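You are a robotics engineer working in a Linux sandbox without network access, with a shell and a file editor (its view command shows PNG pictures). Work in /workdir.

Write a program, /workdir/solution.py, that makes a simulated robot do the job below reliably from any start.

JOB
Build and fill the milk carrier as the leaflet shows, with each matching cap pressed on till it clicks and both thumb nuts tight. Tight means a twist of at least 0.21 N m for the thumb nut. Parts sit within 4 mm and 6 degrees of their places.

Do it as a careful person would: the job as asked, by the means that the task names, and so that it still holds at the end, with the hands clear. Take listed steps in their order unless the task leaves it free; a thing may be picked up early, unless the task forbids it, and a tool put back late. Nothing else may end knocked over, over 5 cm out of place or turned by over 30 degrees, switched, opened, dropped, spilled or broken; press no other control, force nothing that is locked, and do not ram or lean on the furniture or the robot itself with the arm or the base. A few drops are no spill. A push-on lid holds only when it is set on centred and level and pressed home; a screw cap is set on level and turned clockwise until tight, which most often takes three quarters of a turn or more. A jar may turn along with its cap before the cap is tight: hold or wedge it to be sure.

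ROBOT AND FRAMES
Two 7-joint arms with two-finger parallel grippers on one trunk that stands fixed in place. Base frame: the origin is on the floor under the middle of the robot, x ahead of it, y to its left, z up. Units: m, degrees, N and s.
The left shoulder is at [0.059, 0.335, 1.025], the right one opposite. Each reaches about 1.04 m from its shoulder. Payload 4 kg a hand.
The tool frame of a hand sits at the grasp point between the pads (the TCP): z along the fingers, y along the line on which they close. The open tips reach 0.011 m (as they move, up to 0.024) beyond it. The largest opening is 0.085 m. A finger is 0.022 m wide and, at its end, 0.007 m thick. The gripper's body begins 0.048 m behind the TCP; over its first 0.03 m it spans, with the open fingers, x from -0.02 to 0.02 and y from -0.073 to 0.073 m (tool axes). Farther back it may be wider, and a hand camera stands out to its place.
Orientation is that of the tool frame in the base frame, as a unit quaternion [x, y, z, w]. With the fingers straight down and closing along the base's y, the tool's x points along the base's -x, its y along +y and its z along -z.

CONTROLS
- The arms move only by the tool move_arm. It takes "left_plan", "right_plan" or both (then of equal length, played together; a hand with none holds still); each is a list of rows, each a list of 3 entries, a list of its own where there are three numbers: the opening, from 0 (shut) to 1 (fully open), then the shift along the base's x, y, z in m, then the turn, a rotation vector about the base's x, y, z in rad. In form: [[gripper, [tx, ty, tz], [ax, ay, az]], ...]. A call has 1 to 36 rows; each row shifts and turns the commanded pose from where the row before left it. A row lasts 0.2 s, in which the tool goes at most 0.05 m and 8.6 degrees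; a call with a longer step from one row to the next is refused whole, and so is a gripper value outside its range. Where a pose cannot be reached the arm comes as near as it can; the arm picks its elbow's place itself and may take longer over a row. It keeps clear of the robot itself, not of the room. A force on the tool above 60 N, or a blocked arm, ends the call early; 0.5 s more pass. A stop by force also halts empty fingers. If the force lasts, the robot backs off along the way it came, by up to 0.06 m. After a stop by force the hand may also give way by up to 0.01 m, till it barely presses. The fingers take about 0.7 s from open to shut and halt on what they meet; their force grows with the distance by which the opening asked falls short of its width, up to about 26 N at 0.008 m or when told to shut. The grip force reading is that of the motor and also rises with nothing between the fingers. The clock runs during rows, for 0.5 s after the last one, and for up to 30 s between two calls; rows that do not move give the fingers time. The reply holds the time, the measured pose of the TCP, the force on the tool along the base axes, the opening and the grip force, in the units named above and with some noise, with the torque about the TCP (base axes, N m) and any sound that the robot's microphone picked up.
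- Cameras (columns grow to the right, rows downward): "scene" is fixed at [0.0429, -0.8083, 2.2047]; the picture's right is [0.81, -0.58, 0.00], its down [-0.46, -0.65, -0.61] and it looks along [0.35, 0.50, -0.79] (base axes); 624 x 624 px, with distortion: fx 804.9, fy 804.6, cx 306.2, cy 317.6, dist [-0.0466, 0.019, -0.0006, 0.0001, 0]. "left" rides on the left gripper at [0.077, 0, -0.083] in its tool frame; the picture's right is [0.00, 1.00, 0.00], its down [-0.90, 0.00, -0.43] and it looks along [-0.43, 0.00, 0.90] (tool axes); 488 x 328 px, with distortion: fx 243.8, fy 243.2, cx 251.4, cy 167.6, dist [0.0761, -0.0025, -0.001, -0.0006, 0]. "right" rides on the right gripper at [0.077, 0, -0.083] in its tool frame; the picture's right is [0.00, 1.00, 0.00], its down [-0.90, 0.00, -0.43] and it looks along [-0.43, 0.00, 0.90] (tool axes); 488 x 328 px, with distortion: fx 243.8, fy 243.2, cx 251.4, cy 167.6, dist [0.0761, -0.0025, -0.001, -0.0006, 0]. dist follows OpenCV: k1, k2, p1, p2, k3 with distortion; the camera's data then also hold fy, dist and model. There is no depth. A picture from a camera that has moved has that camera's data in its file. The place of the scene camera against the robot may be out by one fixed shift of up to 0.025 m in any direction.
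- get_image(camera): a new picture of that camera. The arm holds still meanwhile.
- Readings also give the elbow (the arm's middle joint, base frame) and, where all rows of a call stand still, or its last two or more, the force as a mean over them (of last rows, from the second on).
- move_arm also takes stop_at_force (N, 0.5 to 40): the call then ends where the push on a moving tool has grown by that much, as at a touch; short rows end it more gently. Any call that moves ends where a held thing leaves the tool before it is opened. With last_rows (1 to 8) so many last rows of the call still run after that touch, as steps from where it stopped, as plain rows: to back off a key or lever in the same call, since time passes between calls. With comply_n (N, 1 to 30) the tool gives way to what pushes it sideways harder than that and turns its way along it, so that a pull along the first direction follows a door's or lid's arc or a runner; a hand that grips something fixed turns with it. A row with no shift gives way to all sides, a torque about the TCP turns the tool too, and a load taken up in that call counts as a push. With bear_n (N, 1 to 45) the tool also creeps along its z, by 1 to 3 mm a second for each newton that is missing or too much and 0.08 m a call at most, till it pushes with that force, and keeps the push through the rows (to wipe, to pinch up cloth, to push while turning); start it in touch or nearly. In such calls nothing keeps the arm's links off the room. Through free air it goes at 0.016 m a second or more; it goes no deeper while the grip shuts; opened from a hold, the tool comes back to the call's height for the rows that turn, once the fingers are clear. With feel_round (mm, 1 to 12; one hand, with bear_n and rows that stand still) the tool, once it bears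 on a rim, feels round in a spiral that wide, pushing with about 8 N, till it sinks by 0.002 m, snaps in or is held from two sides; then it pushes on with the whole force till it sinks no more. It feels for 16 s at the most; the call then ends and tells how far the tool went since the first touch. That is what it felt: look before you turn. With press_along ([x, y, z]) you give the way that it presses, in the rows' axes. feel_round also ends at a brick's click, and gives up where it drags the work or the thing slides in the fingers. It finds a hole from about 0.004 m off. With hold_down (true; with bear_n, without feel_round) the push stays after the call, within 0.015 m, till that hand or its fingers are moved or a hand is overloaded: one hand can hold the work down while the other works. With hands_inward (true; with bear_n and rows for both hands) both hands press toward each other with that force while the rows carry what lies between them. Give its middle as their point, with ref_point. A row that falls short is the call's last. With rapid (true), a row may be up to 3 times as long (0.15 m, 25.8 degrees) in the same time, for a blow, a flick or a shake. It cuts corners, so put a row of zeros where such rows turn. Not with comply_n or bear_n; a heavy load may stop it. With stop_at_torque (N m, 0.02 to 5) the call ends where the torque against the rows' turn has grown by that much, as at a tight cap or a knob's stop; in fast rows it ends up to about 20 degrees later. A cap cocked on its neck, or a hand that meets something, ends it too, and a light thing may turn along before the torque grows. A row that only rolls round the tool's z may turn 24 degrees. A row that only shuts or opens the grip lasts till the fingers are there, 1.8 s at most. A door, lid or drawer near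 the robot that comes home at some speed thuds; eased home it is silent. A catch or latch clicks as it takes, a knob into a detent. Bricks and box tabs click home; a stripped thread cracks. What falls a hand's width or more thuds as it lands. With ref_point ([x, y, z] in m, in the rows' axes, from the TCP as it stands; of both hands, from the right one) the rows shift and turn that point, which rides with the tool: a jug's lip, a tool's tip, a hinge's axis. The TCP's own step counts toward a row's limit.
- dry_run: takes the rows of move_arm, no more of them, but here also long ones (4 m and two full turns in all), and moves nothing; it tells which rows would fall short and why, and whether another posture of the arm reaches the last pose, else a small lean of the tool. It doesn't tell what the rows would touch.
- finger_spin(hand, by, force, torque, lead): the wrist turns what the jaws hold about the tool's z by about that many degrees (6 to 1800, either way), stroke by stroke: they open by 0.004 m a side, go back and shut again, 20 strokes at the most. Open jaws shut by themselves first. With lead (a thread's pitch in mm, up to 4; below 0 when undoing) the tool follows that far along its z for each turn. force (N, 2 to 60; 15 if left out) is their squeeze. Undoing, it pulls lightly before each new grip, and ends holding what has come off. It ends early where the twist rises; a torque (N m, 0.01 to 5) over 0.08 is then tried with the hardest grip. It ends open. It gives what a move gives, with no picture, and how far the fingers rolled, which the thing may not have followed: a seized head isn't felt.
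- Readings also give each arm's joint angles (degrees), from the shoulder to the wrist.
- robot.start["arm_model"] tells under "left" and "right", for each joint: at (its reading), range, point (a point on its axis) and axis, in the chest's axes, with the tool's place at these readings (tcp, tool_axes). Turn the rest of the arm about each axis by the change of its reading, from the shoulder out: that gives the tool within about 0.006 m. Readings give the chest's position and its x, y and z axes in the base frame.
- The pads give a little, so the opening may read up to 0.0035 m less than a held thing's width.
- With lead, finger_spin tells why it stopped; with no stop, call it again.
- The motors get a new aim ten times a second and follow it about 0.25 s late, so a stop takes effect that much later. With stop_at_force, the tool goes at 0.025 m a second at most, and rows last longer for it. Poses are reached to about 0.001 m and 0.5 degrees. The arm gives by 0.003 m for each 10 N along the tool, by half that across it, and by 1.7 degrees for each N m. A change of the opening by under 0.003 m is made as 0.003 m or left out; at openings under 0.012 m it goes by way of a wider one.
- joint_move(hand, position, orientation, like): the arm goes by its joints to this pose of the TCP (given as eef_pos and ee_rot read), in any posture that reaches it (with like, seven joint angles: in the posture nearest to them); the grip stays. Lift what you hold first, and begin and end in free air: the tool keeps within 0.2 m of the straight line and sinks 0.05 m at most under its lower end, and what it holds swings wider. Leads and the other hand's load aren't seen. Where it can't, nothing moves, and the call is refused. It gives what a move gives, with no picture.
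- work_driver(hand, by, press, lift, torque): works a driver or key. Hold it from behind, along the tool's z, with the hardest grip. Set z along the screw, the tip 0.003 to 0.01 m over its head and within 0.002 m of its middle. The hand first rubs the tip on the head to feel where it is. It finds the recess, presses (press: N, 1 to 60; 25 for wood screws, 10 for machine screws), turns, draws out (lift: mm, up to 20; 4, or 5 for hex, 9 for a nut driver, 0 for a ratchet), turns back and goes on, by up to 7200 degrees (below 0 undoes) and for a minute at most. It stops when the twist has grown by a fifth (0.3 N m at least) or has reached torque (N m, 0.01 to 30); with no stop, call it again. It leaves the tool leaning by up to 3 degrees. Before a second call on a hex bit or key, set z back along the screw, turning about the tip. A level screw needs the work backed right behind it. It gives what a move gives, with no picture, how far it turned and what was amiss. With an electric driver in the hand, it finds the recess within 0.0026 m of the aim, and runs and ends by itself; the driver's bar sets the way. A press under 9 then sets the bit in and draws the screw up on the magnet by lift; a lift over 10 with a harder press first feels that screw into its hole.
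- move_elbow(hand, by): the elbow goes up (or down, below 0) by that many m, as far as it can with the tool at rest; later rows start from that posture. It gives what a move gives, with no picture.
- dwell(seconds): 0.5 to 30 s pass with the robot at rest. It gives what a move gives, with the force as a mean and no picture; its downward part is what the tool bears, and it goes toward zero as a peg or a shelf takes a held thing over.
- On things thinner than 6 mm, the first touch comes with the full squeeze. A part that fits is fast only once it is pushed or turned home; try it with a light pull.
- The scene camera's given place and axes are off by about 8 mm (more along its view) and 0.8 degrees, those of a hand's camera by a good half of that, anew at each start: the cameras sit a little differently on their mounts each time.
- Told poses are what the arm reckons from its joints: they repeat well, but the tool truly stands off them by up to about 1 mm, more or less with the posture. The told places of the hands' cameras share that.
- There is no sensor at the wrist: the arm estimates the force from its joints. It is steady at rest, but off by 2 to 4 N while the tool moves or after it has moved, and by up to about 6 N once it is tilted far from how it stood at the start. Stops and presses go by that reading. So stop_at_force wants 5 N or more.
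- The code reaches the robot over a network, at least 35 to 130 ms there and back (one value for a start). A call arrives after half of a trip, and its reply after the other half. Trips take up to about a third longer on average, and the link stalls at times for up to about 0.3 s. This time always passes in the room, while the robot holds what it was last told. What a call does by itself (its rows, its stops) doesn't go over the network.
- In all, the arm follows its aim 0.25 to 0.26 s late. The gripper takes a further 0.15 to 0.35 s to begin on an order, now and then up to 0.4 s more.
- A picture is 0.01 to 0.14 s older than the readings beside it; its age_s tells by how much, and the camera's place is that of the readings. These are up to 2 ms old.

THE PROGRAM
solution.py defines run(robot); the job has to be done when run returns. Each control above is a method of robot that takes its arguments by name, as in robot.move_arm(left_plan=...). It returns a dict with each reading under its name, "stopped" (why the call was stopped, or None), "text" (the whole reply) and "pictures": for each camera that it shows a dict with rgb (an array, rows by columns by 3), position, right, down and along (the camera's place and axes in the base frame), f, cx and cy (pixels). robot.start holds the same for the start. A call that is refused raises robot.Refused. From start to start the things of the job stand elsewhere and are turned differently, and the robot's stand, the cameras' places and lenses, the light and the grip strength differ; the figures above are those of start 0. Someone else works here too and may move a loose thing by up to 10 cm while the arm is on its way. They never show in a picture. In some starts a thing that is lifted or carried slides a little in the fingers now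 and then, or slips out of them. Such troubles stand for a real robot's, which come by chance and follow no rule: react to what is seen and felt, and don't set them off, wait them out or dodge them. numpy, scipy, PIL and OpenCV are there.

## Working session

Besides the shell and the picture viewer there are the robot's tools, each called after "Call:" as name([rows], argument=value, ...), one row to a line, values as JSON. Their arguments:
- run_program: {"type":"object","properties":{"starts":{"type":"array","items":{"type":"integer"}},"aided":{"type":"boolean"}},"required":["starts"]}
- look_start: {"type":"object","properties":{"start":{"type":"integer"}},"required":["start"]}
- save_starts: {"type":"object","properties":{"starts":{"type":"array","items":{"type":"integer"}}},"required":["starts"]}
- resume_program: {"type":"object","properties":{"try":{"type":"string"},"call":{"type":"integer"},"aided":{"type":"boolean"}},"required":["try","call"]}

Start 0 reads:
clock: 0.0
left_eef_pos: [0.5075, 0.1946, 1.0251]
left_ee_rot: [0.001, 1.0, -0.001, 0.0]
left_ft_force: [0.0, 0.0, 0.0]
left_ft_torque: [0.0, 0.0, 0.0]
left_opening: 0.0853
left_grasp_force: 0.0
left_joint angles: [-12.0, 29.8, -47.2, 80.5, 21.8, 78.9, 144.5]
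left_elbow: [0.2589, 0.3798, 1.392]
right_eef_pos: [0.4528, -0.3014, 1.0479]
right_ee_rot: [0.001, 1.0, 0.0, 0.001]
right_ft_force: [0.0, 0.0, 0.0]
right_ft_torque: [0.0, 0.0, 0.0]
right_opening: 0.0853
right_grasp_force: 0.0
right_joint angles: [-46.2, 36.8, -87.3, 90.7, 36.8, 87.8, 137.8]
right_elbow: [0.2229, -0.516, 1.3657]
chest position: [-0.0001, 0.0, 1.0247]
chest axes: [[1.0, -0.0004, 0.0], [0.0004, 1.0, 0.0], [0.0, 0.0, 1.0]]
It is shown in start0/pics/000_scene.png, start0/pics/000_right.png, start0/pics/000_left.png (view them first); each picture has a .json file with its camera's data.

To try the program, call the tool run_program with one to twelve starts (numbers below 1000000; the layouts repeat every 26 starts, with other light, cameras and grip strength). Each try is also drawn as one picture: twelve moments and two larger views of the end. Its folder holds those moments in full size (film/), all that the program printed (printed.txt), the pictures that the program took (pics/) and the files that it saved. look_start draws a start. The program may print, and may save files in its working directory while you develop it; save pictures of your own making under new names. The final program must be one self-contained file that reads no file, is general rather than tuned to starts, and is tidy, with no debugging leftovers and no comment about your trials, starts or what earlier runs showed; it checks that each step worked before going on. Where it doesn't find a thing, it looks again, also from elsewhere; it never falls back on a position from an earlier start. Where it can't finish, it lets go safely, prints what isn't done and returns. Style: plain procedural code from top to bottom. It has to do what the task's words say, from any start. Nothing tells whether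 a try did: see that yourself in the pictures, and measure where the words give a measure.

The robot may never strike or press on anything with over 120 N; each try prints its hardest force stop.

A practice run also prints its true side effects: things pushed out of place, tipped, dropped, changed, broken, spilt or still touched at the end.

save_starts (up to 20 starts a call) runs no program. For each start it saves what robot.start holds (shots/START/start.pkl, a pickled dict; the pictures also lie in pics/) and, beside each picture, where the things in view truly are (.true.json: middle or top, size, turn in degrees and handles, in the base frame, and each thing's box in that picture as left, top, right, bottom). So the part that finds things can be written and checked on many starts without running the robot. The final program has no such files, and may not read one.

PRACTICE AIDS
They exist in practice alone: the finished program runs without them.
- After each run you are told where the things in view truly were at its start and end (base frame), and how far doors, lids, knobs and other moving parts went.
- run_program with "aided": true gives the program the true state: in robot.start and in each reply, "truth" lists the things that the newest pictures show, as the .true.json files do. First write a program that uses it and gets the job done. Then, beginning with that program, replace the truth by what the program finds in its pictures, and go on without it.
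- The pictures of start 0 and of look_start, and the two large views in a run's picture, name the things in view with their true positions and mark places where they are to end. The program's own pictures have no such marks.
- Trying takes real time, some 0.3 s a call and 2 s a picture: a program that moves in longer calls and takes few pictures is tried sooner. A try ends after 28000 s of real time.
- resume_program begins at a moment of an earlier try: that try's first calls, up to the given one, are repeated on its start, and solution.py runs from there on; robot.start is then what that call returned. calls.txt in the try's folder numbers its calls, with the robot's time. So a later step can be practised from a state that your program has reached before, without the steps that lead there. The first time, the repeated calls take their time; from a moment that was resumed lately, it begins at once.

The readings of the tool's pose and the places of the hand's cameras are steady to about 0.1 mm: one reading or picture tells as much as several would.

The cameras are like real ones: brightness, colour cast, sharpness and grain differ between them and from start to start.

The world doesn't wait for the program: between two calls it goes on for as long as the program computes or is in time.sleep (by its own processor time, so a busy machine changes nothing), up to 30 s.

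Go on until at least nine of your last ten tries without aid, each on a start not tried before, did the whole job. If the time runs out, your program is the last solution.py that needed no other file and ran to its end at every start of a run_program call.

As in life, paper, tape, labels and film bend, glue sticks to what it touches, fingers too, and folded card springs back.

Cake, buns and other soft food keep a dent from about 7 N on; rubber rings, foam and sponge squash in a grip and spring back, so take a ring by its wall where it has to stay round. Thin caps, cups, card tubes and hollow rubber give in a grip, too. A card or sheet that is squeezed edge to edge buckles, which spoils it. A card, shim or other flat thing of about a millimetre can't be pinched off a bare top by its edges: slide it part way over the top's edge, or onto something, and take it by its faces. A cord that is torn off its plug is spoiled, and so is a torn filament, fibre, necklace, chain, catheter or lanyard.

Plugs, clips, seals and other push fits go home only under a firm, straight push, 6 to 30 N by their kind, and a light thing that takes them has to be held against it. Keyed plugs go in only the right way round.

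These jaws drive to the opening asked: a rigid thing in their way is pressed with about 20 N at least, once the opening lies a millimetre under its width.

```bash
cd /workdir; ls -laR . | head -100; nproc; free -g; python3 -V
```

```text
.:
total 16
drwxr-xr-x  4 agent agent 4096 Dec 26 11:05 .
drwxr-xr-x 22 root  root  4096 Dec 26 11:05 ..
drwxr-xr-x  2 agent agent 4096 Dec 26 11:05 pics
drwxr-xr-x  3 agent agent 4096 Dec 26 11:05 start0

./pics:
total 8
drwxr-xr-x 2 agent agent 4096 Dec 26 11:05 .
drwxr-xr-x 4 agent agent 4096 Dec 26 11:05 ..

./start0:
total 12
drwxr-xr-x 3 agent agent 4096 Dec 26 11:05 .
drwxr-xr-x 4 agent agent 4096 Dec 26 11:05 ..
drwxr-xr-x 2 agent agent 4096 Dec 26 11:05 pics

./start0/pics:
total 1092
drwxr-xr-x 2 agent agent   4096 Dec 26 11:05 .
drwxr-xr-x 3 agent agent   4096 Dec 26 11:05 ..
-rw-r--r-- 1 agent agent    274 Jan  1  1970 000_left.json
-rw-r--r-- 1 agent agent 251724 Jan  1  1970 000_left.png
-rw-r--r-- 1 agent agent    275 Jan  1  1970 000_right.json
-rw-r--r-- 1 agent agent 221241 Jan  1  1970 000_right.png
-rw-r--r-- 1 agent agent    277 Jan  1  1970 000_scene.json
-rw-r--r-- 1 agent agent 615474 Jan  1  1970 000_scene.png
2
               total        used        free      shared  buff/cache   available
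Mem:               3           0           3           0           0           3
Swap:              0           0           0
Python 3.13.15
```

View /workdir/start0/pics/000_scene.png

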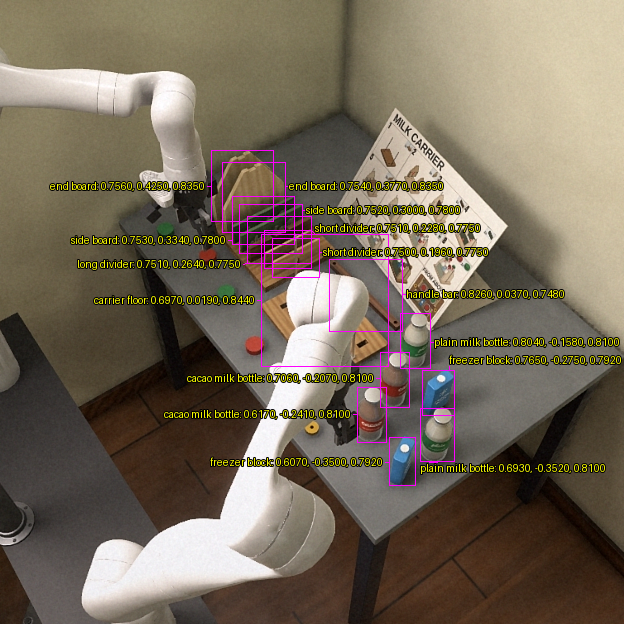

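View /workdir/start0/pics/000_right.png

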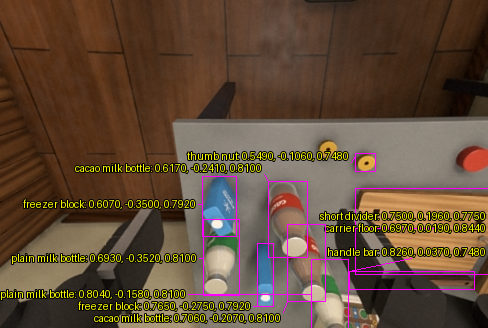

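View /workdir/start0/pics/000_left.png

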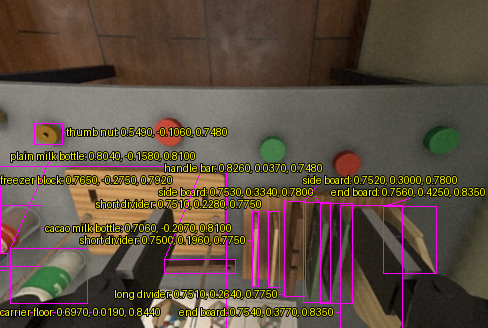

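Call:
save_starts(starts=[0,1,2,3,4,5,6,7,8,9,10,11,12])

```text
shots/0: start.pkl, pics/000_scene.true.json, pics/000_right.true.json, pics/000_left.true.json
shots/1: start.pkl, pics/000_scene.true.json, pics/000_right.true.json, pics/000_left.true.json
shots/2: start.pkl, pics/000_scene.true.json, pics/000_right.true.json, pics/000_left.true.json
shots/3: start.pkl, pics/000_scene.true.json, pics/000_right.true.json, pics/000_left.true.json
shots/4: start.pkl, pics/000_scene.true.json, pics/000_right.true.json, pics/000_left.true.json
shots/5: start.pkl, pics/000_scene.true.json, pics/000_right.true.json, pics/000_left.true.json
shots/6: start.pkl, pics/000_scene.true.json, pics/000_right.true.json, pics/000_left.true.json
shots/7: start.pkl, pics/000_scene.true.json, pics/000_right.true.json, pics/000_left.true.json
shots/8: start.pkl, pics/000_scene.true.json, pics/000_right.true.json, pics/000_left.true.json
shots/9: start.pkl, pics/000_scene.true.json, pics/000_right.true.json, pics/000_left.true.json
shots/10: start.pkl, pics/000_scene.true.json, pics/000_right.true.json, pics/000_left.true.json
shots/11: start.pkl, pics/000_scene.true.json, pics/000_right.true.json, pics/000_left.true.json
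shots/12: start.pkl, pics/000_scene.true.json, pics/000_right.true.json, pics/000_left.true.json
```

```bash
cd /workdir; cat start0/pics/*.json; echo; ls -R shots | head -40; pip list 2>/dev/null
```

```text
{"position": [0.4312, 0.1954, 1.108], "right": [0.001, 1.0, -0.0014], "down": [0.9021, -0.0003, 0.4314], "along": [0.4314, -0.0016, -0.9021], "f": 243.8, "cx": 251.4, "cy": 167.6, "fy": 243.2, "dist": [0.0761, -0.0025, -0.001, -0.0006, 0], "model": "radial", "age_s": 0.043}{"position": [0.3759, -0.3003, 1.1304], "right": [0.002, 1.0, 0.0008], "down": [0.9018, -0.0023, 0.4321], "along": [0.4321, -0.0001, -0.9018], "f": 243.8, "cx": 251.4, "cy": 167.6, "fy": 243.2, "dist": [0.0761, -0.0025, -0.001, -0.0006, 0], "model": "radial", "age_s": 0.042}{"position": [0.0429, -0.8083, 2.2047], "right": [0.8145, -0.5801, 0.0], "down": [-0.4607, -0.6468, -0.6078], "along": [0.3526, 0.4951, -0.7941], "f": 804.9, "cx": 306.2, "cy": 317.6, "fy": 804.6, "dist": [-0.0466, 0.019, -0.0006, 0.0001, 0], "model": "radial", "age_s": 0.031}
shots:
0
1
10
11
12
2
3
4
5
6
7
8
9

shots/0:
pics
start.pkl

shots/0/pics:
000_left.json
000_left.png
000_left.true.json
000_right.json
000_right.png
000_right.true.json
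000_scene.json
000_scene.png
000_scene.true.json

shots/1:
pics
start.pkl

shots/1/pics:
000_left.json
000_left.png
000_left.true.json
000_right.json
000_right.png
```

Call:
save_starts(starts=[13,14,15,16,17,18,19,20,21,22,23,24,25])

```text
shots/13: start.pkl, pics/000_scene.true.json, pics/000_right.true.json, pics/000_left.true.json
shots/14: start.pkl, pics/000_scene.true.json, pics/000_right.true.json, pics/000_left.true.json
shots/15: start.pkl, pics/000_scene.true.json, pics/000_right.true.json, pics/000_left.true.json
shots/16: start.pkl, pics/000_scene.true.json, pics/000_right.true.json, pics/000_left.true.json
shots/17: start.pkl, pics/000_scene.true.json, pics/000_right.true.json, pics/000_left.true.json
shots/18: start.pkl, pics/000_scene.true.json, pics/000_right.true.json, pics/000_left.true.json
shots/19: start.pkl, pics/000_scene.true.json, pics/000_right.true.json, pics/000_left.true.json
shots/20: start.pkl, pics/000_scene.true.json, pics/000_right.true.json, pics/000_left.true.json
shots/21: start.pkl, pics/000_scene.true.json, pics/000_right.true.json, pics/000_left.true.json
shots/22: start.pkl, pics/000_scene.true.json, pics/000_right.true.json, pics/000_left.true.json
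shots/23: start.pkl, pics/000_scene.true.json, pics/000_right.true.json, pics/000_left.true.json
shots/24: start.pkl, pics/000_scene.true.json, pics/000_right.true.json, pics/000_left.true.json
shots/25: start.pkl, pics/000_scene.true.json, pics/000_right.true.json, pics/000_left.true.json
```

```bash
cd /workdir; cat shots/0/pics/000_scene.true.json; echo; cat shots/0/pics/000_left.true.json; echo; python3 -c "
import pickle
d=pickle.load(open('shots/0/start.pkl','rb'))
for k,v in d.items():
    if k=='pictures':
        for c,p in v.items(): print(c,{a:(b if a!='rgb' else b.shape) for a,b in p.items()})
    else: print(k,v)
"; python3 -c "import cv2, scipy, numpy; print(cv2.__version__, scipy.__version__, numpy.__version__)"; python3 -c "import matplotlib"
```

```text
{"time_s": 0.0, "things": [{"name": "carrier floor", "centre": [0.697, 0.019, 0.844], "size": [0.248, 0.176, 0.209], "yaw": -92.0, "tilt": 0, "foot_top_z": [0.74, 0.949], "box": [261, 234, 388, 366]}, {"name": "end board", "centre": [0.756, 0.425, 0.835], "size": [0.016, 0.166, 0.178], "yaw": -91.0, "tilt": 0, "foot_top_z": [0.746, 0.924], "box": [211, 150, 273, 221]}, {"name": "side board", "centre": [0.753, 0.334, 0.78], "size": [0.171, 0.008, 0.07], "yaw": -1.0, "tilt": 0, "foot_top_z": [0.745, 0.815], "box": [232, 196, 294, 244]}, {"name": "short divider", "centre": [0.751, 0.228, 0.775], "size": [0.006, 0.128, 0.06], "yaw": -91.0, "tilt": 0, "foot_top_z": [0.745, 0.805], "box": [264, 230, 311, 268]}, {"name": "freezer block", "centre": [0.607, -0.35, 0.792], "size": [0.026, 0.054, 0.104], "yaw": 117.0, "tilt": 0, "foot_top_z": [0.74, 0.844], "box": [389, 437, 415, 485]}, {"name": "end board", "centre": [0.754, 0.377, 0.835], "size": [0.016, 0.166, 0.178], "yaw": -91.0, "tilt": 0, "foot_top_z": [0.746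, 0.924], "box": [222, 162, 285, 232]}, {"name": "side board", "centre": [0.752, 0.3, 0.78], "size": [0.171, 0.008, 0.07], "yaw": -1.0, "tilt": 0, "foot_top_z": [0.745, 0.815], "box": [239, 204, 302, 253]}, {"name": "short divider", "centre": [0.75, 0.196, 0.775], "size": [0.006, 0.128, 0.06], "yaw": -91.0, "tilt": 0, "foot_top_z": [0.745, 0.805], "box": [272, 238, 319, 277]}, {"name": "freezer block", "centre": [0.765, -0.275, 0.792], "size": [0.026, 0.054, 0.104], "yaw": -89.0, "tilt": 0, "foot_top_z": [0.74, 0.844], "box": [422, 370, 454, 415]}, {"name": "long divider", "centre": [0.751, 0.264, 0.775], "size": [0.171, 0.012, 0.06], "yaw": -1.0, "tilt": 0, "foot_top_z": [0.745, 0.805], "box": [247, 216, 311, 263]}, {"name": "handle bar", "centre": [0.826, 0.037, 0.748], "size": [0.24, 0.017, 0.016], "yaw": -89.0, "tilt": 0, "foot_top_z": [0.74, 0.756], "box": [329, 259, 402, 331]}, {"name": "plain milk bottle", "centre": [0.693, -0.352, 0.81], "size": [0.054, 0.054, 0.14], "yaw": 51.0, "tilt": 0, "foot_top_z": [0.74, 0.88], "box": [420, 408, 454, 461]}, {"name": "cacao milk bottle", "centre": [0.706, -0.207, 0.81], "size": [0.054, 0.054, 0.14], "yaw": 111.0, "tilt": 0, "foot_top_z": [0.74, 0.88], "box": [380, 352, 409, 407]}, {"name": "cacao milk bottle", "centre": [0.617, -0.241, 0.81], "size": [0.054, 0.054, 0.14], "yaw": 54.0, "tilt": 0, "foot_top_z": [0.74, 0.88], "box": [357, 387, 386, 442]}, {"name": "plain milk bottle", "centre": [0.804, -0.158, 0.81], "size": [0.054, 0.054, 0.14], "yaw": -90.0, "tilt": 0, "foot_top_z": [0.74, 0.88], "box": [400, 313, 430, 368]}, {"name": "thumb nut", "centre": [0.549, -0.106, 0.748], "size": [0.028, 0.028, 0.016], "yaw": -88.0, "tilt": 0, "foot_top_z": [0.74, 0.756]}]}
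{"time_s": 0.0, "things": [{"name": "carrier floor", "centre": [0.697, 0.019, 0.844], "size": [0.248, 0.176, 0.209], "yaw": -92.0, "tilt": 0, "foot_top_z": [0.74, 0.949], "box": [-16, 166, 226, 346]}, {"name": "end board", "centre": [0.756, 0.425, 0.835], "size": [0.016, 0.166, 0.178], "yaw": -91.0, "tilt": 0, "foot_top_z": [0.746, 0.924], "box": [383, 206, 436, 273]}, {"name": "side board", "centre": [0.753, 0.334, 0.78], "size": [0.171, 0.008, 0.07], "yaw": -1.0, "tilt": 0, "foot_top_z": [0.745, 0.815], "box": [320, 203, 352, 303]}, {"name": "short divider", "centre": [0.751, 0.228, 0.775], "size": [0.006, 0.128, 0.06], "yaw": -91.0, "tilt": 0, "foot_top_z": [0.745, 0.805], "box": [268, 211, 279, 287]}, {"name": "freezer block", "centre": [0.607, -0.35, 0.792], "size": [0.026, 0.054, 0.104], "yaw": 117.0, "tilt": 0, "foot_top_z": [0.74, 0.844]}, {"name": "end board", "centre": [0.754, 0.377, 0.835], "size": [0.016, 0.166, 0.178], "yaw": -91.0, "tilt": 0, "foot_top_z": [0.746, 0.924], "box": [340, 205, 402, 338]}, {"name": "side board", "centre": [0.752, 0.3, 0.78], "size": [0.171, 0.008, 0.07], "yaw": -1.0, "tilt": 0, "foot_top_z": [0.745, 0.815], "box": [303, 202, 330, 302]}, {"name": "short divider", "centre": [0.75, 0.196, 0.775], "size": [0.006, 0.128, 0.06], "yaw": -91.0, "tilt": 0, "foot_top_z": [0.745, 0.805], "box": [252, 211, 258, 286]}, {"name": "freezer block", "centre": [0.765, -0.275, 0.792], "size": [0.026, 0.054, 0.104], "yaw": -89.0, "tilt": 0, "foot_top_z": [0.74, 0.844], "box": [-11, 253, 7, 270]}, {"name": "long divider", "centre": [0.751, 0.264, 0.775], "size": [0.171, 0.012, 0.06], "yaw": -1.0, "tilt": 0, "foot_top_z": [0.745, 0.805], "box": [284, 201, 305, 296]}, {"name": "handle bar", "centre": [0.826, 0.037, 0.748], "size": [0.24, 0.017, 0.016],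 "yaw": -89.0, "tilt": 0, "foot_top_z": [0.74, 0.756], "box": [164, 259, 235, 273]}, {"name": "plain milk bottle", "centre": [0.693, -0.352, 0.81], "size": [0.054, 0.054, 0.14], "yaw": 51.0, "tilt": 0, "foot_top_z": [0.74, 0.88]}, {"name": "cacao milk bottle", "centre": [0.706, -0.207, 0.81], "size": [0.054, 0.054, 0.14], "yaw": 111.0, "tilt": 0, "foot_top_z": [0.74, 0.88], "box": [-11, 205, 41, 266]}, {"name": "cacao milk bottle", "centre": [0.617, -0.241, 0.81], "size": [0.054, 0.054, 0.14], "yaw": 54.0, "tilt": 0, "foot_top_z": [0.74, 0.88]}, {"name": "plain milk bottle", "centre": [0.804, -0.158, 0.81], "size": [0.054, 0.054, 0.14], "yaw": -90.0, "tilt": 0, "foot_top_z": [0.74, 0.88], "box": [10, 248, 87, 303]}, {"name": "thumb nut", "centre": [0.549, -0.106, 0.748], "size": [0.028, 0.028, 0.016], "yaw": -88.0, "tilt": 0, "foot_top_z": [0.74, 0.756], "box": [34, 123, 62, 144]}]}
stopped None
text clock: 0.0
left_eef_pos: [0.5075, 0.1946, 1.0251]
left_ee_rot: [0.001, 1.0, -0.001, 0.0]
left_ft_force: [0.0, 0.0, 0.0]
left_ft_torque: [0.0, 0.0, 0.0]
left_opening: 0.0853
left_grasp_force: 0.0
left_joint angles: [-12.0, 29.8, -47.2, 80.5, 21.8, 78.9, 144.5]
left_elbow: [0.2589, 0.3798, 1.392]
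right_eef_pos: [0.4528, -0.3014, 1.0479]
right_ee_rot: [0.001, 1.0, 0.0, 0.001]
right_ft_force: [0.0, 0.0, 0.0]
right_ft_torque: [0.0, 0.0, 0.0]
right_opening: 0.0853
right_grasp_force: 0.0
right_joint angles: [-46.2, 36.8, -87.3, 90.7, 36.8, 87.8, 137.8]
right_elbow: [0.2229, -0.516, 1.3657]
chest position: [-0.0001, 0.0, 1.0247]
chest axes: [[1.0, -0.0004, 0.0], [0.0004, 1.0, 0.0], [0.0, 0.0, 1.0]]
clock 0.0
left_eef_pos [0.5075, 0.1946, 1.0251]
left_ee_rot [0.001, 1.0, -0.001, 0.0]
left_ft_force [0.0, 0.0, 0.0]
left_ft_torque [0.0, 0.0, 0.0]
left_opening 0.0853
left_grasp_force 0.0
left_joint angles [-12.0, 29.8, -47.2, 80.5, 21.8, 78.9, 144.5]
left_elbow [0.2589, 0.3798, 1.392]
right_eef_pos [0.4528, -0.3014, 1.0479]
right_ee_rot [0.001, 1.0, 0.0, 0.001]
right_ft_force [0.0, 0.0, 0.0]
right_ft_torque [0.0, 0.0, 0.0]
right_opening 0.0853
right_grasp_force 0.0
right_joint angles [-46.2, 36.8, -87.3, 90.7, 36.8, 87.8, 137.8]
right_elbow [0.2229, -0.516, 1.3657]
chest position [-0.0001, 0.0, 1.0247]
chest axes [[1.0, -0.0004, 0.0], [0.0004, 1.0, 0.0], [0.0, 0.0, 1.0]]
scene {'position': array([ 0.0429, -0.8083,  2.2047]), 'right': array([ 0.8145, -0.5801,  0.    ]), 'down': array([-0.4607, -0.6468, -0.6078]), 'along': array([ 0.3526,  0.4951, -0.7941]), 'f': 804.9, 'cx': 306.2, 'cy': 317.6, 'fy': 804.6, 'dist': array([-0.0466,  0.019 , -0.0006,  0.0001,  0.    ]), 'model': 'radial', 'age_s': 0.031, 'rgb': (624, 624, 3)}
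right {'position': array([ 0.3759, -0.3003,  1.1304]), 'right': array([2.e-03, 1.e+00, 8.e-04]), 'down': array([ 0.9018, -0.0023,  0.4321]), 'along': array([ 4.321e-01, -1.000e-04, -9.018e-01]), 'f': 243.8, 'cx': 251.4, 'cy': 167.6, 'fy': 243.2, 'dist': array([ 0.0761, -0.0025, -0.001 , -0.0006,  0.    ]), 'model': 'radial', 'age_s': 0.042, 'rgb': (328, 488, 3)}
left {'position': array([0.4312, 0.1954, 1.108 ]), 'right': array([ 0.001 ,  1.    , -0.0014]), 'down': array([ 9.021e-01, -3.000e-04,  4.314e-01]), 'along': array([ 0.4314, -0.0016, -0.9021]), 'f': 243.8, 'cx': 251.4, 'cy': 167.6, 'fy': 243.2, 'dist': array([ 0.0761, -0.0025, -0.001 , -0.0006,  0.    ]), 'model': 'radial', 'age_s': 0.043, 'rgb': (328, 488, 3)}
arm_model {'left': {'at': [-11.99, 29.83, -47.21, 80.54, 21.78, 78.92, 144.51], 'range': [[-175.0, 175.0], [-126.0, 126.0], [-175.0, 175.0], [2.0, 145.0], [-175.0, 175.0], [-117.0, 117.0], [-175.0, 175.0]], 'point': [[0.06, 0.33, -0.1284], [0.0589, 0.3353, 0.0], [0.1599, 0.3632, 0.1825], [0.2593, 0.3799, 0.3673], [0.4227, 0.2559, 0.3299], [0.5072, 0.1954, 0.3097], [0.5072, 0.195, 0.1422]], 'axis': [[0.0, 0.0, -1.0], [-0.2077, 0.9782, 0.0], [0.4867, 0.1033, 0.8675], [0.4816, 0.7967, -0.3651], [0.7989, -0.5704, -0.1908], [0.5809, 0.814, -0.0009], [0.0006, -0.0015, -1.0]], 'slides': [False, False, False, False, False, False, False], 'tcp': [0.5073, 0.1948, 0.0002], 'tool_axes': [[-1.0, 0.0005, -0.0006], [0.0005, 1.0, -0.0015], [0.0006, -0.0015, -1.0]]}, 'right': {'at': [-46.15, 36.8, -87.3, 90.66, 36.81, 87.77, 137.83], 'range': [[-175.0, 175.0], [-126.0, 126.0], [-175.0, 175.0], [2.0, 145.0], [-175.0, 175.0], [-117.0, 117.0], [-175.0, 175.0]], 'point': [[0.06, -0.33, -0.1284], [0.0561, -0.3337, 0.0], [0.1388, -0.429, 0.1685], [0.2228, -0.516, 0.3407], [0.3741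, -0.3726, 0.3367], [0.4525, -0.3015, 0.3328], [0.4526, -0.3013, 0.1653]], 'axis': [[0.0, 0.0, 1.0], [0.7212, 0.6927, 0.0], [-0.4149, 0.432, -0.8008], [-0.5201, 0.6096, 0.5983], [-0.7417, -0.6696, 0.0375], [-0.6701, 0.7422, -0.0005], [-0.0013, -0.0005, 1.0]], 'slides': [False, False, False, False, False, False, False], 'tcp': [0.4528, -0.3012, 0.0233], 'tool_axes': [[-1.0, 0.0016, -0.0013], [0.0016, 1.0, 0.0005], [0.0013, 0.0005, -1.0]]}}
4.12.0 1.16.1 2.3.5Traceback (most recent call last):
  File "<string>", line 1, in <module>
    import matplotlib
ModuleNotFoundError: No module named 'matplotlib'
```

View /workdir/shots/0/pics/000_scene.png

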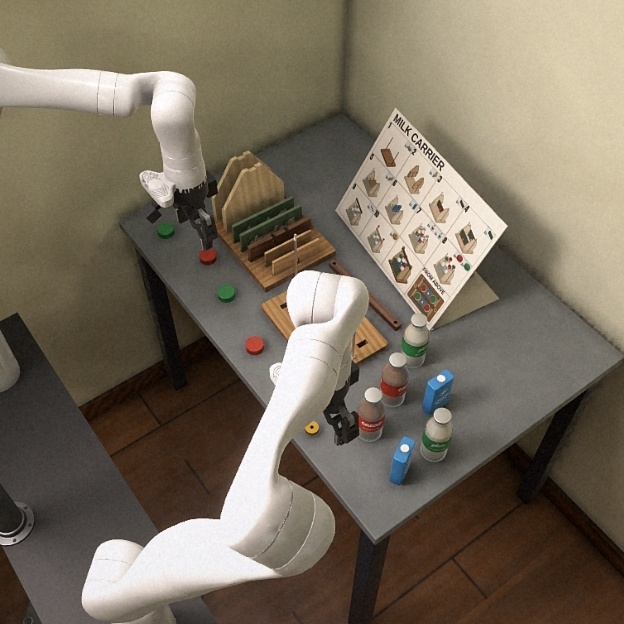

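```bash
cd /workdir; mkdir -p dev; cat > dev/mont.py <<'E'
import sys,cv2,numpy as np
def mont(files,cols,out,scale=1.0,crop=None,labels=None):
    ims=[]
    for i,f in enumerate(files):
        im=cv2.imread(f) if isinstance(f,str) else f
        if crop: im=im[crop[1]:crop[3],crop[0]:crop[2]]
        im=cv2.resize(im,None,fx=scale,fy=scale,interpolation=cv2.INTER_CUBIC if scale>1 else cv2.INTER_AREA)
        im=im.copy()
        cv2.putText(im,str(labels[i]) if labels else (f[-22:] if isinstance(f,str) else str(i)),(3,14),0,0.45,(0,255,255),1)
        ims.append(im)
    h=max(i.shape[0] for i in ims);w=max(i.shape[1] for i in ims)
    rows=(len(ims)+cols-1)//cols
    M=np.zeros((rows*h,cols*w,3),np.uint8)
    for k,im in enumerate(ims):
        M[k//cols*h:k//cols*h+im.shape[0],k%cols*w:k%cols*w+im.shape[1]]=im
    cv2.imwrite(out,M)
if __name__=='__main__':
    mont(sys.argv[4:],int(sys.argv[2]),sys.argv[1],float(sys.argv[3]))
E
python3 -c "
import sys; sys.path.insert(0,'dev')
from mont import *
mont([f'shots/{i}/pics/000_scene.png' for i in range(1,10)],3,'dev/m1.png',0.8,labels=list(range(1,10)))
"
python3 - <<'E'
import json,pickle
for s in range(26):
    d=pickle.load(open(f'shots/{s}/start.pkl','rb'))
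    th={}
    for c in ['scene','left','right']:
        for t in json.load(open(f'shots/{s}/pics/000_{c}.true.json'))['things']:
            th[(t['name'],tuple(t['centre']))]=t
    print(s,d['pictures']['scene']['position'],d['left_eef_pos'],d['right_eef_pos'],d['chest position'])
    if s<4:
      for k,t in sorted(th.items()): print('   ',t['name'],t['centre'],t['size'],t['yaw'],t['foot_top_z'])
E
```

```text
0 [ 0.0429 -0.8083  2.2047] [0.5075, 0.1946, 1.0251] [0.4528, -0.3014, 1.0479] [-0.0001, 0.0, 1.0247]
    cacao milk bottle [0.617, -0.241, 0.81] [0.054, 0.054, 0.14] 54.0 [0.74, 0.88]
    cacao milk bottle [0.706, -0.207, 0.81] [0.054, 0.054, 0.14] 111.0 [0.74, 0.88]
    carrier floor [0.697, 0.019, 0.844] [0.248, 0.176, 0.209] -92.0 [0.74, 0.949]
    end board [0.754, 0.377, 0.835] [0.016, 0.166, 0.178] -91.0 [0.746, 0.924]
    end board [0.756, 0.425, 0.835] [0.016, 0.166, 0.178] -91.0 [0.746, 0.924]
    freezer block [0.607, -0.35, 0.792] [0.026, 0.054, 0.104] 117.0 [0.74, 0.844]
    freezer block [0.765, -0.275, 0.792] [0.026, 0.054, 0.104] -89.0 [0.74, 0.844]
    handle bar [0.826, 0.037, 0.748] [0.24, 0.017, 0.016] -89.0 [0.74, 0.756]
    long divider [0.751, 0.264, 0.775] [0.171, 0.012, 0.06] -1.0 [0.745, 0.805]
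    plain milk bottle [0.693, -0.352, 0.81] [0.054, 0.054, 0.14] 51.0 [0.74, 0.88]
    plain milk bottle [0.804, -0.158, 0.81] [0.054, 0.054, 0.14] -90.0 [0.74, 0.88]
    short divider [0.75, 0.196, 0.775] [0.006, 0.128, 0.06] -91.0 [0.745, 0.805]
    short divider [0.751, 0.228, 0.775] [0.006, 0.128, 0.06] -91.0 [0.745, 0.805]
    side board [0.752, 0.3, 0.78] [0.171, 0.008, 0.07] -1.0 [0.745, 0.815]
    side board [0.753, 0.334, 0.78] [0.171, 0.008, 0.07] -1.0 [0.745, 0.815]
    thumb nut [0.549, -0.106, 0.748] [0.028, 0.028, 0.016] -88.0 [0.74, 0.756]
1 [-0.0627 -0.8678  2.2021] [0.4509, 0.0906, 1.0838] [0.4414, -0.3171, 1.0556] [0.0002, 0.0, 1.0247]
    cacao milk bottle [0.566, -0.312, 0.81] [0.054, 0.054, 0.14] 36.0 [0.74, 0.88]
    cacao milk bottle [0.806, -0.325, 0.81] [0.054, 0.054, 0.14] -79.0 [0.74, 0.88]
    carrier floor [0.714, -0.01, 0.844] [0.248, 0.176, 0.209] -94.0 [0.74, 0.949]
    end board [0.761, 0.347, 0.835] [0.016, 0.166, 0.178] -95.0 [0.746, 0.924]
    end board [0.765, 0.395, 0.835] [0.016, 0.166, 0.178] -95.0 [0.746, 0.924]
    freezer block [0.537, 0.012, 0.792] [0.026, 0.054, 0.104] -137.0 [0.74, 0.844]
    freezer block [0.756, -0.21, 0.792] [0.026, 0.054, 0.104] 126.0 [0.74, 0.844]
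    handle bar [0.861, -0.057, 0.748] [0.24, 0.017, 0.016] -92.0 [0.74, 0.756]
    long divider [0.752, 0.234, 0.775] [0.171, 0.012, 0.06] -5.0 [0.745, 0.805]
    plain milk bottle [0.632, -0.219, 0.81] [0.054, 0.054, 0.14] -82.0 [0.74, 0.88]
    plain milk bottle [0.644, -0.402, 0.81] [0.054, 0.054, 0.14] -4.0 [0.74, 0.88]
    short divider [0.746, 0.167, 0.775] [0.006, 0.128, 0.06] -95.0 [0.745, 0.805]
    short divider [0.749, 0.198, 0.775] [0.006, 0.128, 0.06] -95.0 [0.745, 0.805]
    side board [0.755, 0.27, 0.78] [0.171, 0.008, 0.07] -5.0 [0.745, 0.815]
    side board [0.757, 0.304, 0.78] [0.171, 0.008, 0.07] -5.0 [0.745, 0.815]
    thumb nut [0.569, 0.09, 0.748] [0.028, 0.028, 0.016] -23.0 [0.74, 0.756]
2 [-0.0723 -0.895   2.2016] [0.5348, 0.0967, 1.004] [0.4904, -0.3909, 1.0555] [-0.0002, -0.0, 1.0245]
    cacao milk bottle [0.574, -0.391, 0.81] [0.054, 0.054, 0.14] -102.0 [0.74, 0.88]
    cacao milk bottle [0.675, -0.448, 0.81] [0.054, 0.054, 0.14] 50.0 [0.74, 0.88]
    carrier floor [0.709, -0.08, 0.844] [0.248, 0.176, 0.209] -89.0 [0.74, 0.949]
    end board [0.696, 0.335, 0.835] [0.016, 0.166, 0.178] -88.0 [0.746, 0.924]
    end board [0.698, 0.287, 0.835] [0.016, 0.166, 0.178] -88.0 [0.746, 0.924]
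    freezer block [0.574, -0.255, 0.792] [0.026, 0.054, 0.104] 35.0 [0.74, 0.844]
    freezer block [0.683, -0.357, 0.792] [0.026, 0.054, 0.104] 18.0 [0.74, 0.844]
    handle bar [0.882, -0.102, 0.748] [0.24, 0.017, 0.016] -93.0 [0.74, 0.756]
    long divider [0.702, 0.175, 0.775] [0.171, 0.012, 0.06] 2.0 [0.745, 0.805]
    plain milk bottle [0.559, -0.495, 0.81] [0.054, 0.054, 0.14] 145.0 [0.74, 0.88]
    plain milk bottle [0.77, -0.306, 0.81] [0.054, 0.054, 0.14] -171.0 [0.74, 0.88]
    short divider [0.703, 0.139, 0.775] [0.006, 0.128, 0.06] -88.0 [0.745, 0.805]
    short divider [0.704, 0.107, 0.775] [0.006, 0.128, 0.06] -88.0 [0.745, 0.805]
    side board [0.699, 0.244, 0.78] [0.171, 0.008, 0.07] 2.0 [0.745, 0.815]
    side board [0.701, 0.21, 0.78] [0.171, 0.008, 0.07] 2.0 [0.745, 0.815]
    thumb nut [0.503, -0.208, 0.748] [0.028, 0.028, 0.016] 30.0 [0.74, 0.756]
3 [ 0.6247 -0.8165  1.4435] [0.3735, 0.0456, 1.0458] [0.5077, -0.3676, 0.9961] [0.0001, -0.0002, 1.0248]
    cacao milk bottle [0.582, -0.395, 0.81] [0.054, 0.054, 0.14] 68.0 [0.74, 0.88]
    cacao milk bottle [0.77, -0.391, 0.81] [0.054, 0.054, 0.14] -37.0 [0.74, 0.88]
    carrier floor [0.718, -0.091, 0.844] [0.248, 0.176, 0.209] -86.0 [0.74, 0.949]
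    end board [0.695, 0.286, 0.835] [0.016, 0.166, 0.178] -102.0 [0.746, 0.924]
    end board [0.705, 0.333, 0.835] [0.016, 0.166, 0.178] -102.0 [0.746, 0.924]
    freezer block [0.517, -0.092, 0.792] [0.026, 0.054, 0.104] -112.0 [0.74, 0.844]
    freezer block [0.679, -0.439, 0.792] [0.026, 0.054, 0.104] 2.0 [0.74, 0.844]
    handle bar [0.854, -0.038, 0.748] [0.24, 0.017, 0.016] -97.0 [0.74, 0.756]
    long divider [0.672, 0.176, 0.775] [0.171, 0.012, 0.06] -12.0 [0.745, 0.805]
    plain milk bottle [0.521, -0.486, 0.81] [0.054, 0.054, 0.14] -41.0 [0.74, 0.88]
    plain milk bottle [0.627, -0.284, 0.81] [0.054, 0.054, 0.14] 5.0 [0.74, 0.88]
    short divider [0.659, 0.109, 0.775] [0.006, 0.128, 0.06] -102.0 [0.745, 0.805]
    short divider [0.665, 0.14, 0.775] [0.006, 0.128, 0.06] -102.0 [0.745, 0.805]
    side board [0.68, 0.211, 0.78] [0.171, 0.008, 0.07] -12.0 [0.745, 0.815]
    side board [0.687, 0.244, 0.78] [0.171, 0.008, 0.07] -12.0 [0.745, 0.815]
    thumb nut [0.582, -0.119, 0.748] [0.028, 0.028, 0.016] 149.0 [0.74, 0.756]
4 [ 0.3946 -0.0999  1.792 ] [0.4358, 0.1462, 1.0607] [0.5243, -0.3296, 0.9991] [0.0001, 0.0, 1.0248]
5 [ 0.4415 -0.6698  1.4475] [0.4442, 0.1189, 1.0536] [0.4799, -0.2537, 1.0273] [-0.0002, 0.0, 1.0249]
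6 [ 0.3989 -0.1093  1.7821] [0.449, 0.0977, 1.0484] [0.5196, -0.3376, 1.0067] [0.0, 0.0, 1.0248]
7 [ 0.46   -0.8138  1.3685] [0.5327, 0.1061, 0.9821] [0.4355, -0.3243, 1.053] [0.0001, -0.0001, 1.0246]
8 [-0.2407 -0.688   1.6707] [0.3746, -0.0278, 1.0169] [0.3402, -0.5146, 1.0197] [-0.0002, -0.0001, 1.0249]
9 [ 0.4734 -0.7495  1.3706] [0.5144, 0.1746, 1.0367] [0.4779, -0.2588, 1.0] [-0.0, -0.0003, 1.0247]
10 [ 0.0849 -0.9305  1.6645] [0.4541, 0.0728, 1.0713] [0.4677, -0.3801, 1.087] [-0.0, -0.0, 1.0248]
11 [0.4835 0.1999 1.8055] [0.5119, 0.1827, 0.9968] [0.4676, -0.2773, 1.0434] [-0.0001, -0.0001, 1.0249]
12 [-0.4802 -0.7585  1.7765] [0.3764, -0.0188, 1.0268] [0.4609, -0.6139, 1.0828] [-0.0001, -0.0, 1.0247]
13 [ 0.4964 -0.3731  1.7636] [0.4546, 0.0678, 1.0808] [0.4913, -0.3893, 1.0366] [0.0001, 0.0001, 1.0248]
14 [ 0.3696 -0.6823  1.5024] [0.4531, 0.0815, 1.0642] [0.4576, -0.2932, 1.0733] [-0.0002, -0.0001, 1.0248]
15 [ 0.481  -0.2017  1.6385] [0.4216, 0.5445, 0.991] [0.3726, 0.0543, 1.0255] [-0.0001, 0.0001, 1.0249]
16 [0.4533 0.1665 1.8362] [0.4443, 0.1176, 1.07] [0.4679, -0.277, 1.0227] [-0.0, 0.0, 1.0248]
17 [0.4051 0.1261 1.8287] [0.4253, 0.175, 1.0723] [0.5415, -0.2436, 0.9915] [-0.0001, -0.0, 1.0247]
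18 [0.4389 0.1991 1.8004] [0.532, 0.1098, 1.0131] [0.4619, -0.2866, 1.0186] [-0.0001, 0.0001, 1.0248]
19 [-0.5226 -1.0671  1.6246] [0.4523, -0.0794, 1.0919] [0.356, -0.466, 1.0606] [0.0001, -0.0002, 1.0247]
20 [ 0.1158 -1.3219  1.6997] [0.5167, 0.1675, 0.9835] [0.4848, -0.246, 1.0029] [0.0, 0.0001, 1.0248]
21 [ 0.0915 -1.078   1.905 ] [0.4152, 0.1972, 1.0912] [0.437, -0.141, 1.0855] [0.0001, -0.0, 1.0248]
22 [-0.1622 -0.6621  1.5782] [0.4513, -0.0909, 1.0799] [0.4858, -0.5299, 1.042] [-0.0001, -0.0, 1.0247]
23 [-0.3264 -0.8847  1.3694] [0.3743, -0.0404, 1.0053] [0.4687, -0.5704, 1.0166] [-0.0, -0.0, 1.0248]
24 [ 0.4574 -0.6798  1.3913] [0.5002, 0.2123, 1.0209] [0.4139, -0.1996, 1.0907] [0.0, 0.0, 1.0248]
25 [-0.1672 -0.6996  1.6572] [0.3756, -0.0155, 1.0163] [0.4739, -0.5844, 1.0302] [0.0, 0.0001, 1.0248]
```

View /workdir/dev/m1.png

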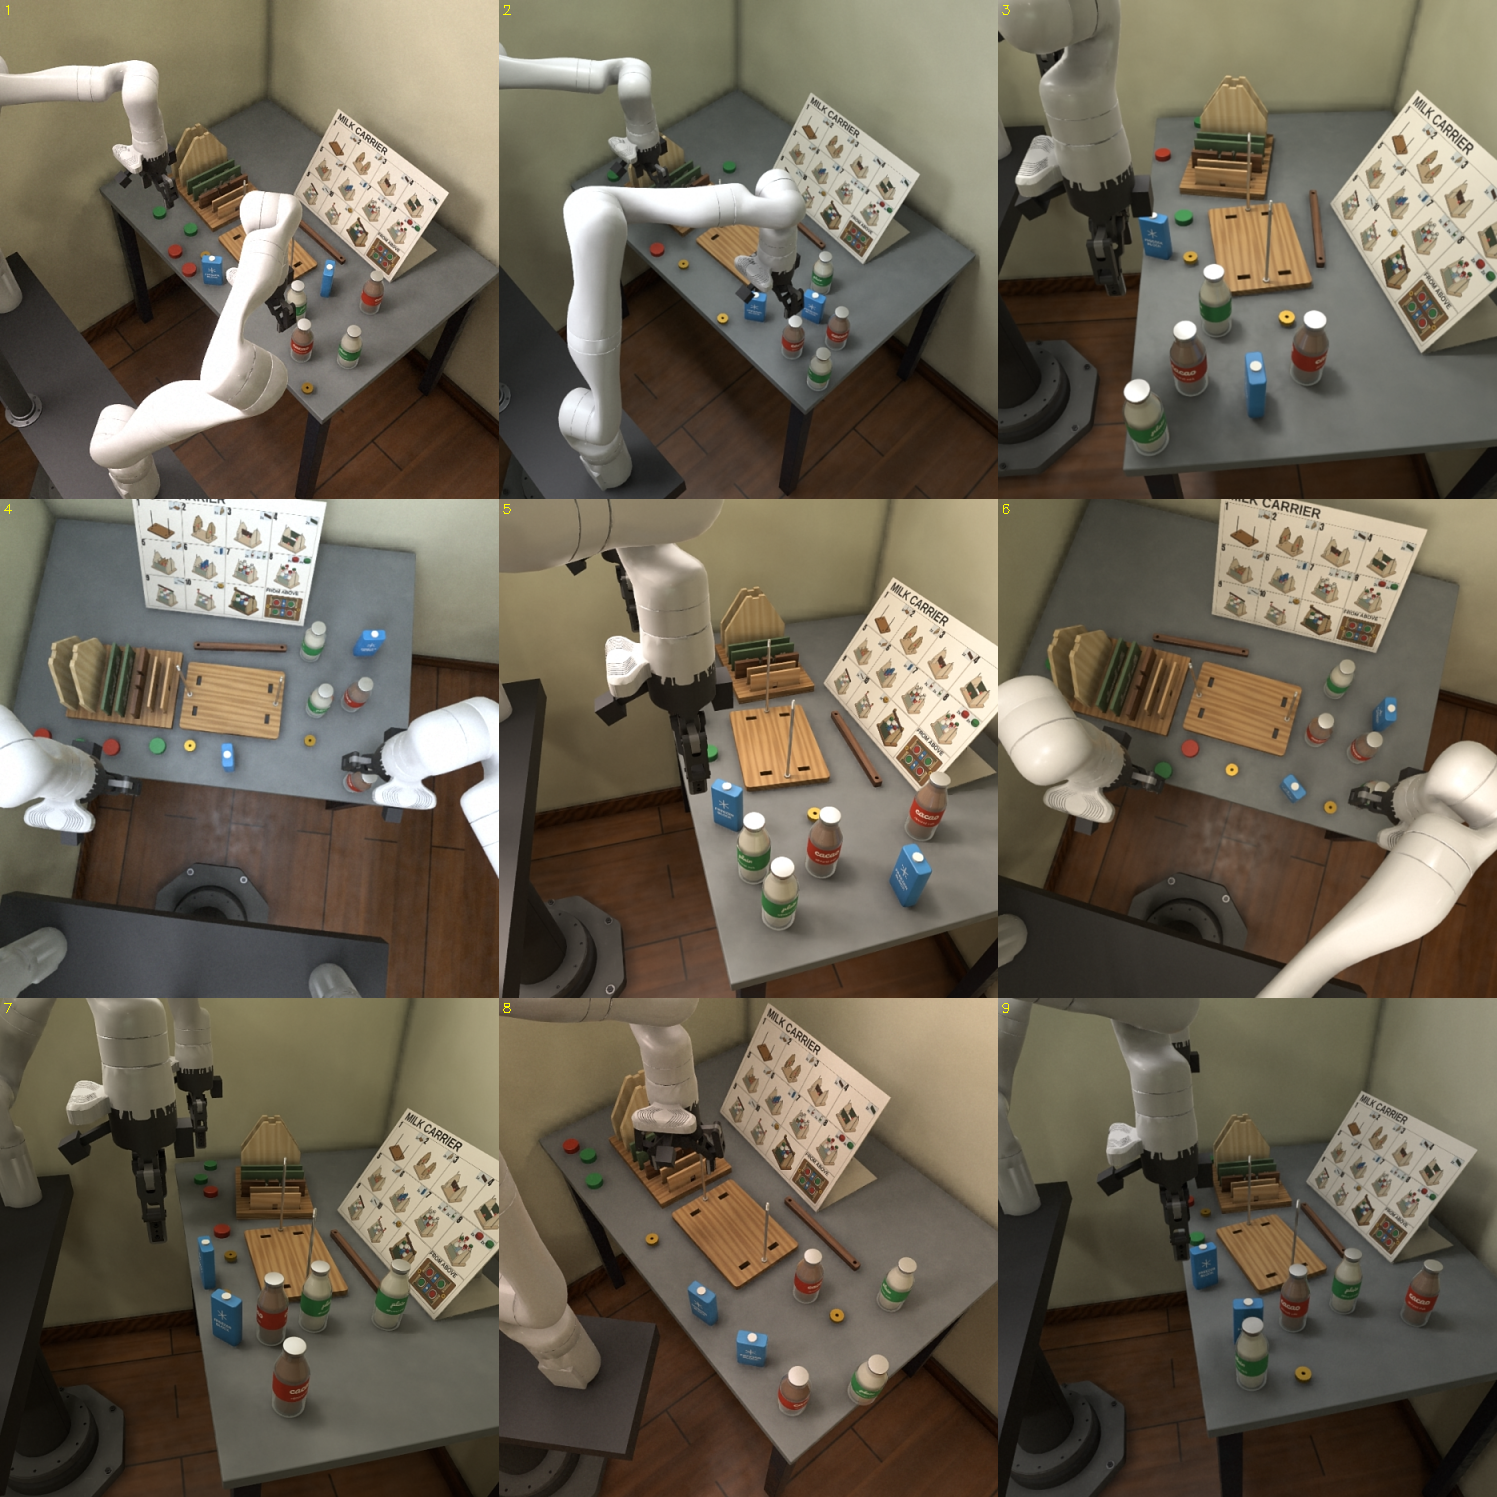

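```bash
cd /workdir; python3 -c "
import sys; sys.path.insert(0,'dev')
from mont import *
mont([f'shots/{i}/pics/000_scene.png' for i in range(10,26)],4,'dev/m1.png',0.65,labels=list(range(10,26)))
"
python3 - <<'E'
import json,pickle
for s in range(26):
    th={}
    for c in ['scene','left','right']:
        for t in json.load(open(f'shots/{s}/pics/000_{c}.true.json'))['things']:
            th[(t['name'],tuple(t['centre']))]=t
    o=f'{s:2d} '
    for k,t in sorted(th.items()):
        if t['name'] in('carrier floor','long divider','handle bar'): o+=f"{t['name'][:4]} {t['centre'][0]:.3f},{t['centre'][1]:.3f},{t['yaw']:.0f} z{t['foot_top_z'][0]} | "
    print(o, len(th), set(k[0] for k in th)-{'carrier floor','long divider','handle bar','end board','side board','short divider','freezer block','plain milk bottle','cacao milk bottle','thumb nut'})
E
```

```text
 0 carr 0.697,0.019,-92 z0.74 | hand 0.826,0.037,-89 z0.74 | long 0.751,0.264,-1 z0.745 |  16 set()
 1 carr 0.714,-0.010,-94 z0.74 | hand 0.861,-0.057,-92 z0.74 | long 0.752,0.234,-5 z0.745 |  16 set()
 2 carr 0.709,-0.080,-89 z0.74 | hand 0.882,-0.102,-93 z0.74 | long 0.702,0.175,2 z0.745 |  16 set()
 3 carr 0.718,-0.091,-86 z0.74 | hand 0.854,-0.038,-97 z0.74 | long 0.672,0.176,-12 z0.745 |  16 set()
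 4 carr 0.703,-0.030,-90 z0.74 | hand 0.848,-0.032,-85 z0.74 | long 0.712,0.201,0 z0.745 |  16 set()
 5 carr 0.697,0.037,-95 z0.74 | hand 0.863,-0.011,-90 z0.74 | long 0.753,0.303,1 z0.745 |  16 set()
 6 carr 0.703,-0.030,-90 z0.74 | hand 0.831,0.114,95 z0.74 | long 0.687,0.213,1 z0.745 |  16 set()
 7 carr 0.709,-0.079,-91 z0.74 | hand 0.852,-0.108,-84 z0.74 | long 0.732,0.193,-9 z0.745 |  16 set()
 8 carr 0.405,-0.589,-135 z0.74 | hand 0.426,-0.784,44 z0.74 | long 0.587,-0.427,-47 z0.745 |  16 set()
 9 carr 0.689,-0.012,-77 z0.74 | hand 0.851,0.051,-83 z0.74 | long 0.708,0.269,0 z0.745 |  16 set()
10 carr 0.703,-0.080,-90 z0.74 | hand 0.861,-0.109,-91 z0.74 | long 0.736,0.162,4 z0.745 |  16 set()
11 carr 0.687,0.031,-93 z0.74 | hand 0.840,0.031,-77 z0.74 | long 0.742,0.275,-6 z0.745 |  16 set()
12 carr 0.441,-0.624,-135 z0.74 | hand 0.557,-0.689,-129 z0.74 | long 0.672,-0.460,-41 z0.745 |  16 set()
13 carr 0.710,-0.079,-90 z0.74 | hand 0.866,-0.070,-90 z0.74 | long 0.731,0.174,-9 z0.745 |  16 set()
14 carr 0.693,-0.092,-89 z0.74 | hand 0.835,-0.086,-103 z0.74 | long 0.745,0.163,-9 z0.745 |  16 set()
15 carr 0.624,0.441,-45 z0.74 | hand 0.698,0.601,-49 z0.74 | long 0.471,0.623,46 z0.745 |  16 set()
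16 carr 0.703,-0.080,-90 z0.74 | hand 0.824,-0.184,92 z0.74 | long 0.741,0.161,-2 z0.745 |  16 set()
17 carr 0.677,0.066,-90 z0.74 | hand 0.809,0.069,-88 z0.74 | long 0.687,0.313,3 z0.745 |  16 set()
18 carr 0.668,-0.097,-85 z0.74 | hand 0.884,-0.136,89 z0.74 | long 0.723,0.187,8 z0.745 |  16 set()
19 carr 0.396,-0.601,-131 z0.74 | hand 0.525,-0.709,-134 z0.74 | long 0.585,-0.446,-45 z0.745 |  16 set()
20 carr 0.703,0.020,-90 z0.74 | hand 0.833,0.021,-81 z0.74 | long 0.717,0.262,-3 z0.745 |  16 set()
21 carr 0.720,0.100,-91 z0.74 | hand 0.849,0.113,-97 z0.74 | long 0.733,0.368,-2 z0.745 |  16 set()
22 carr 0.426,-0.626,-141 z0.74 | hand 0.630,-0.653,42 z0.74 | long 0.603,-0.450,-44 z0.745 |  16 set()
23 carr 0.403,-0.612,-132 z0.74 | hand 0.506,-0.726,-146 z0.74 | long 0.595,-0.440,-46 z0.745 |  16 set()
24 carr 0.706,0.017,-97 z0.74 | hand 0.839,0.030,-88 z0.74 | long 0.708,0.269,0 z0.745 |  16 set()
25 carr 0.415,-0.576,-138 z0.74 | hand 0.588,-0.623,-142 z0.74 | long 0.585,-0.416,-45 z0.745 |  16 set()
```

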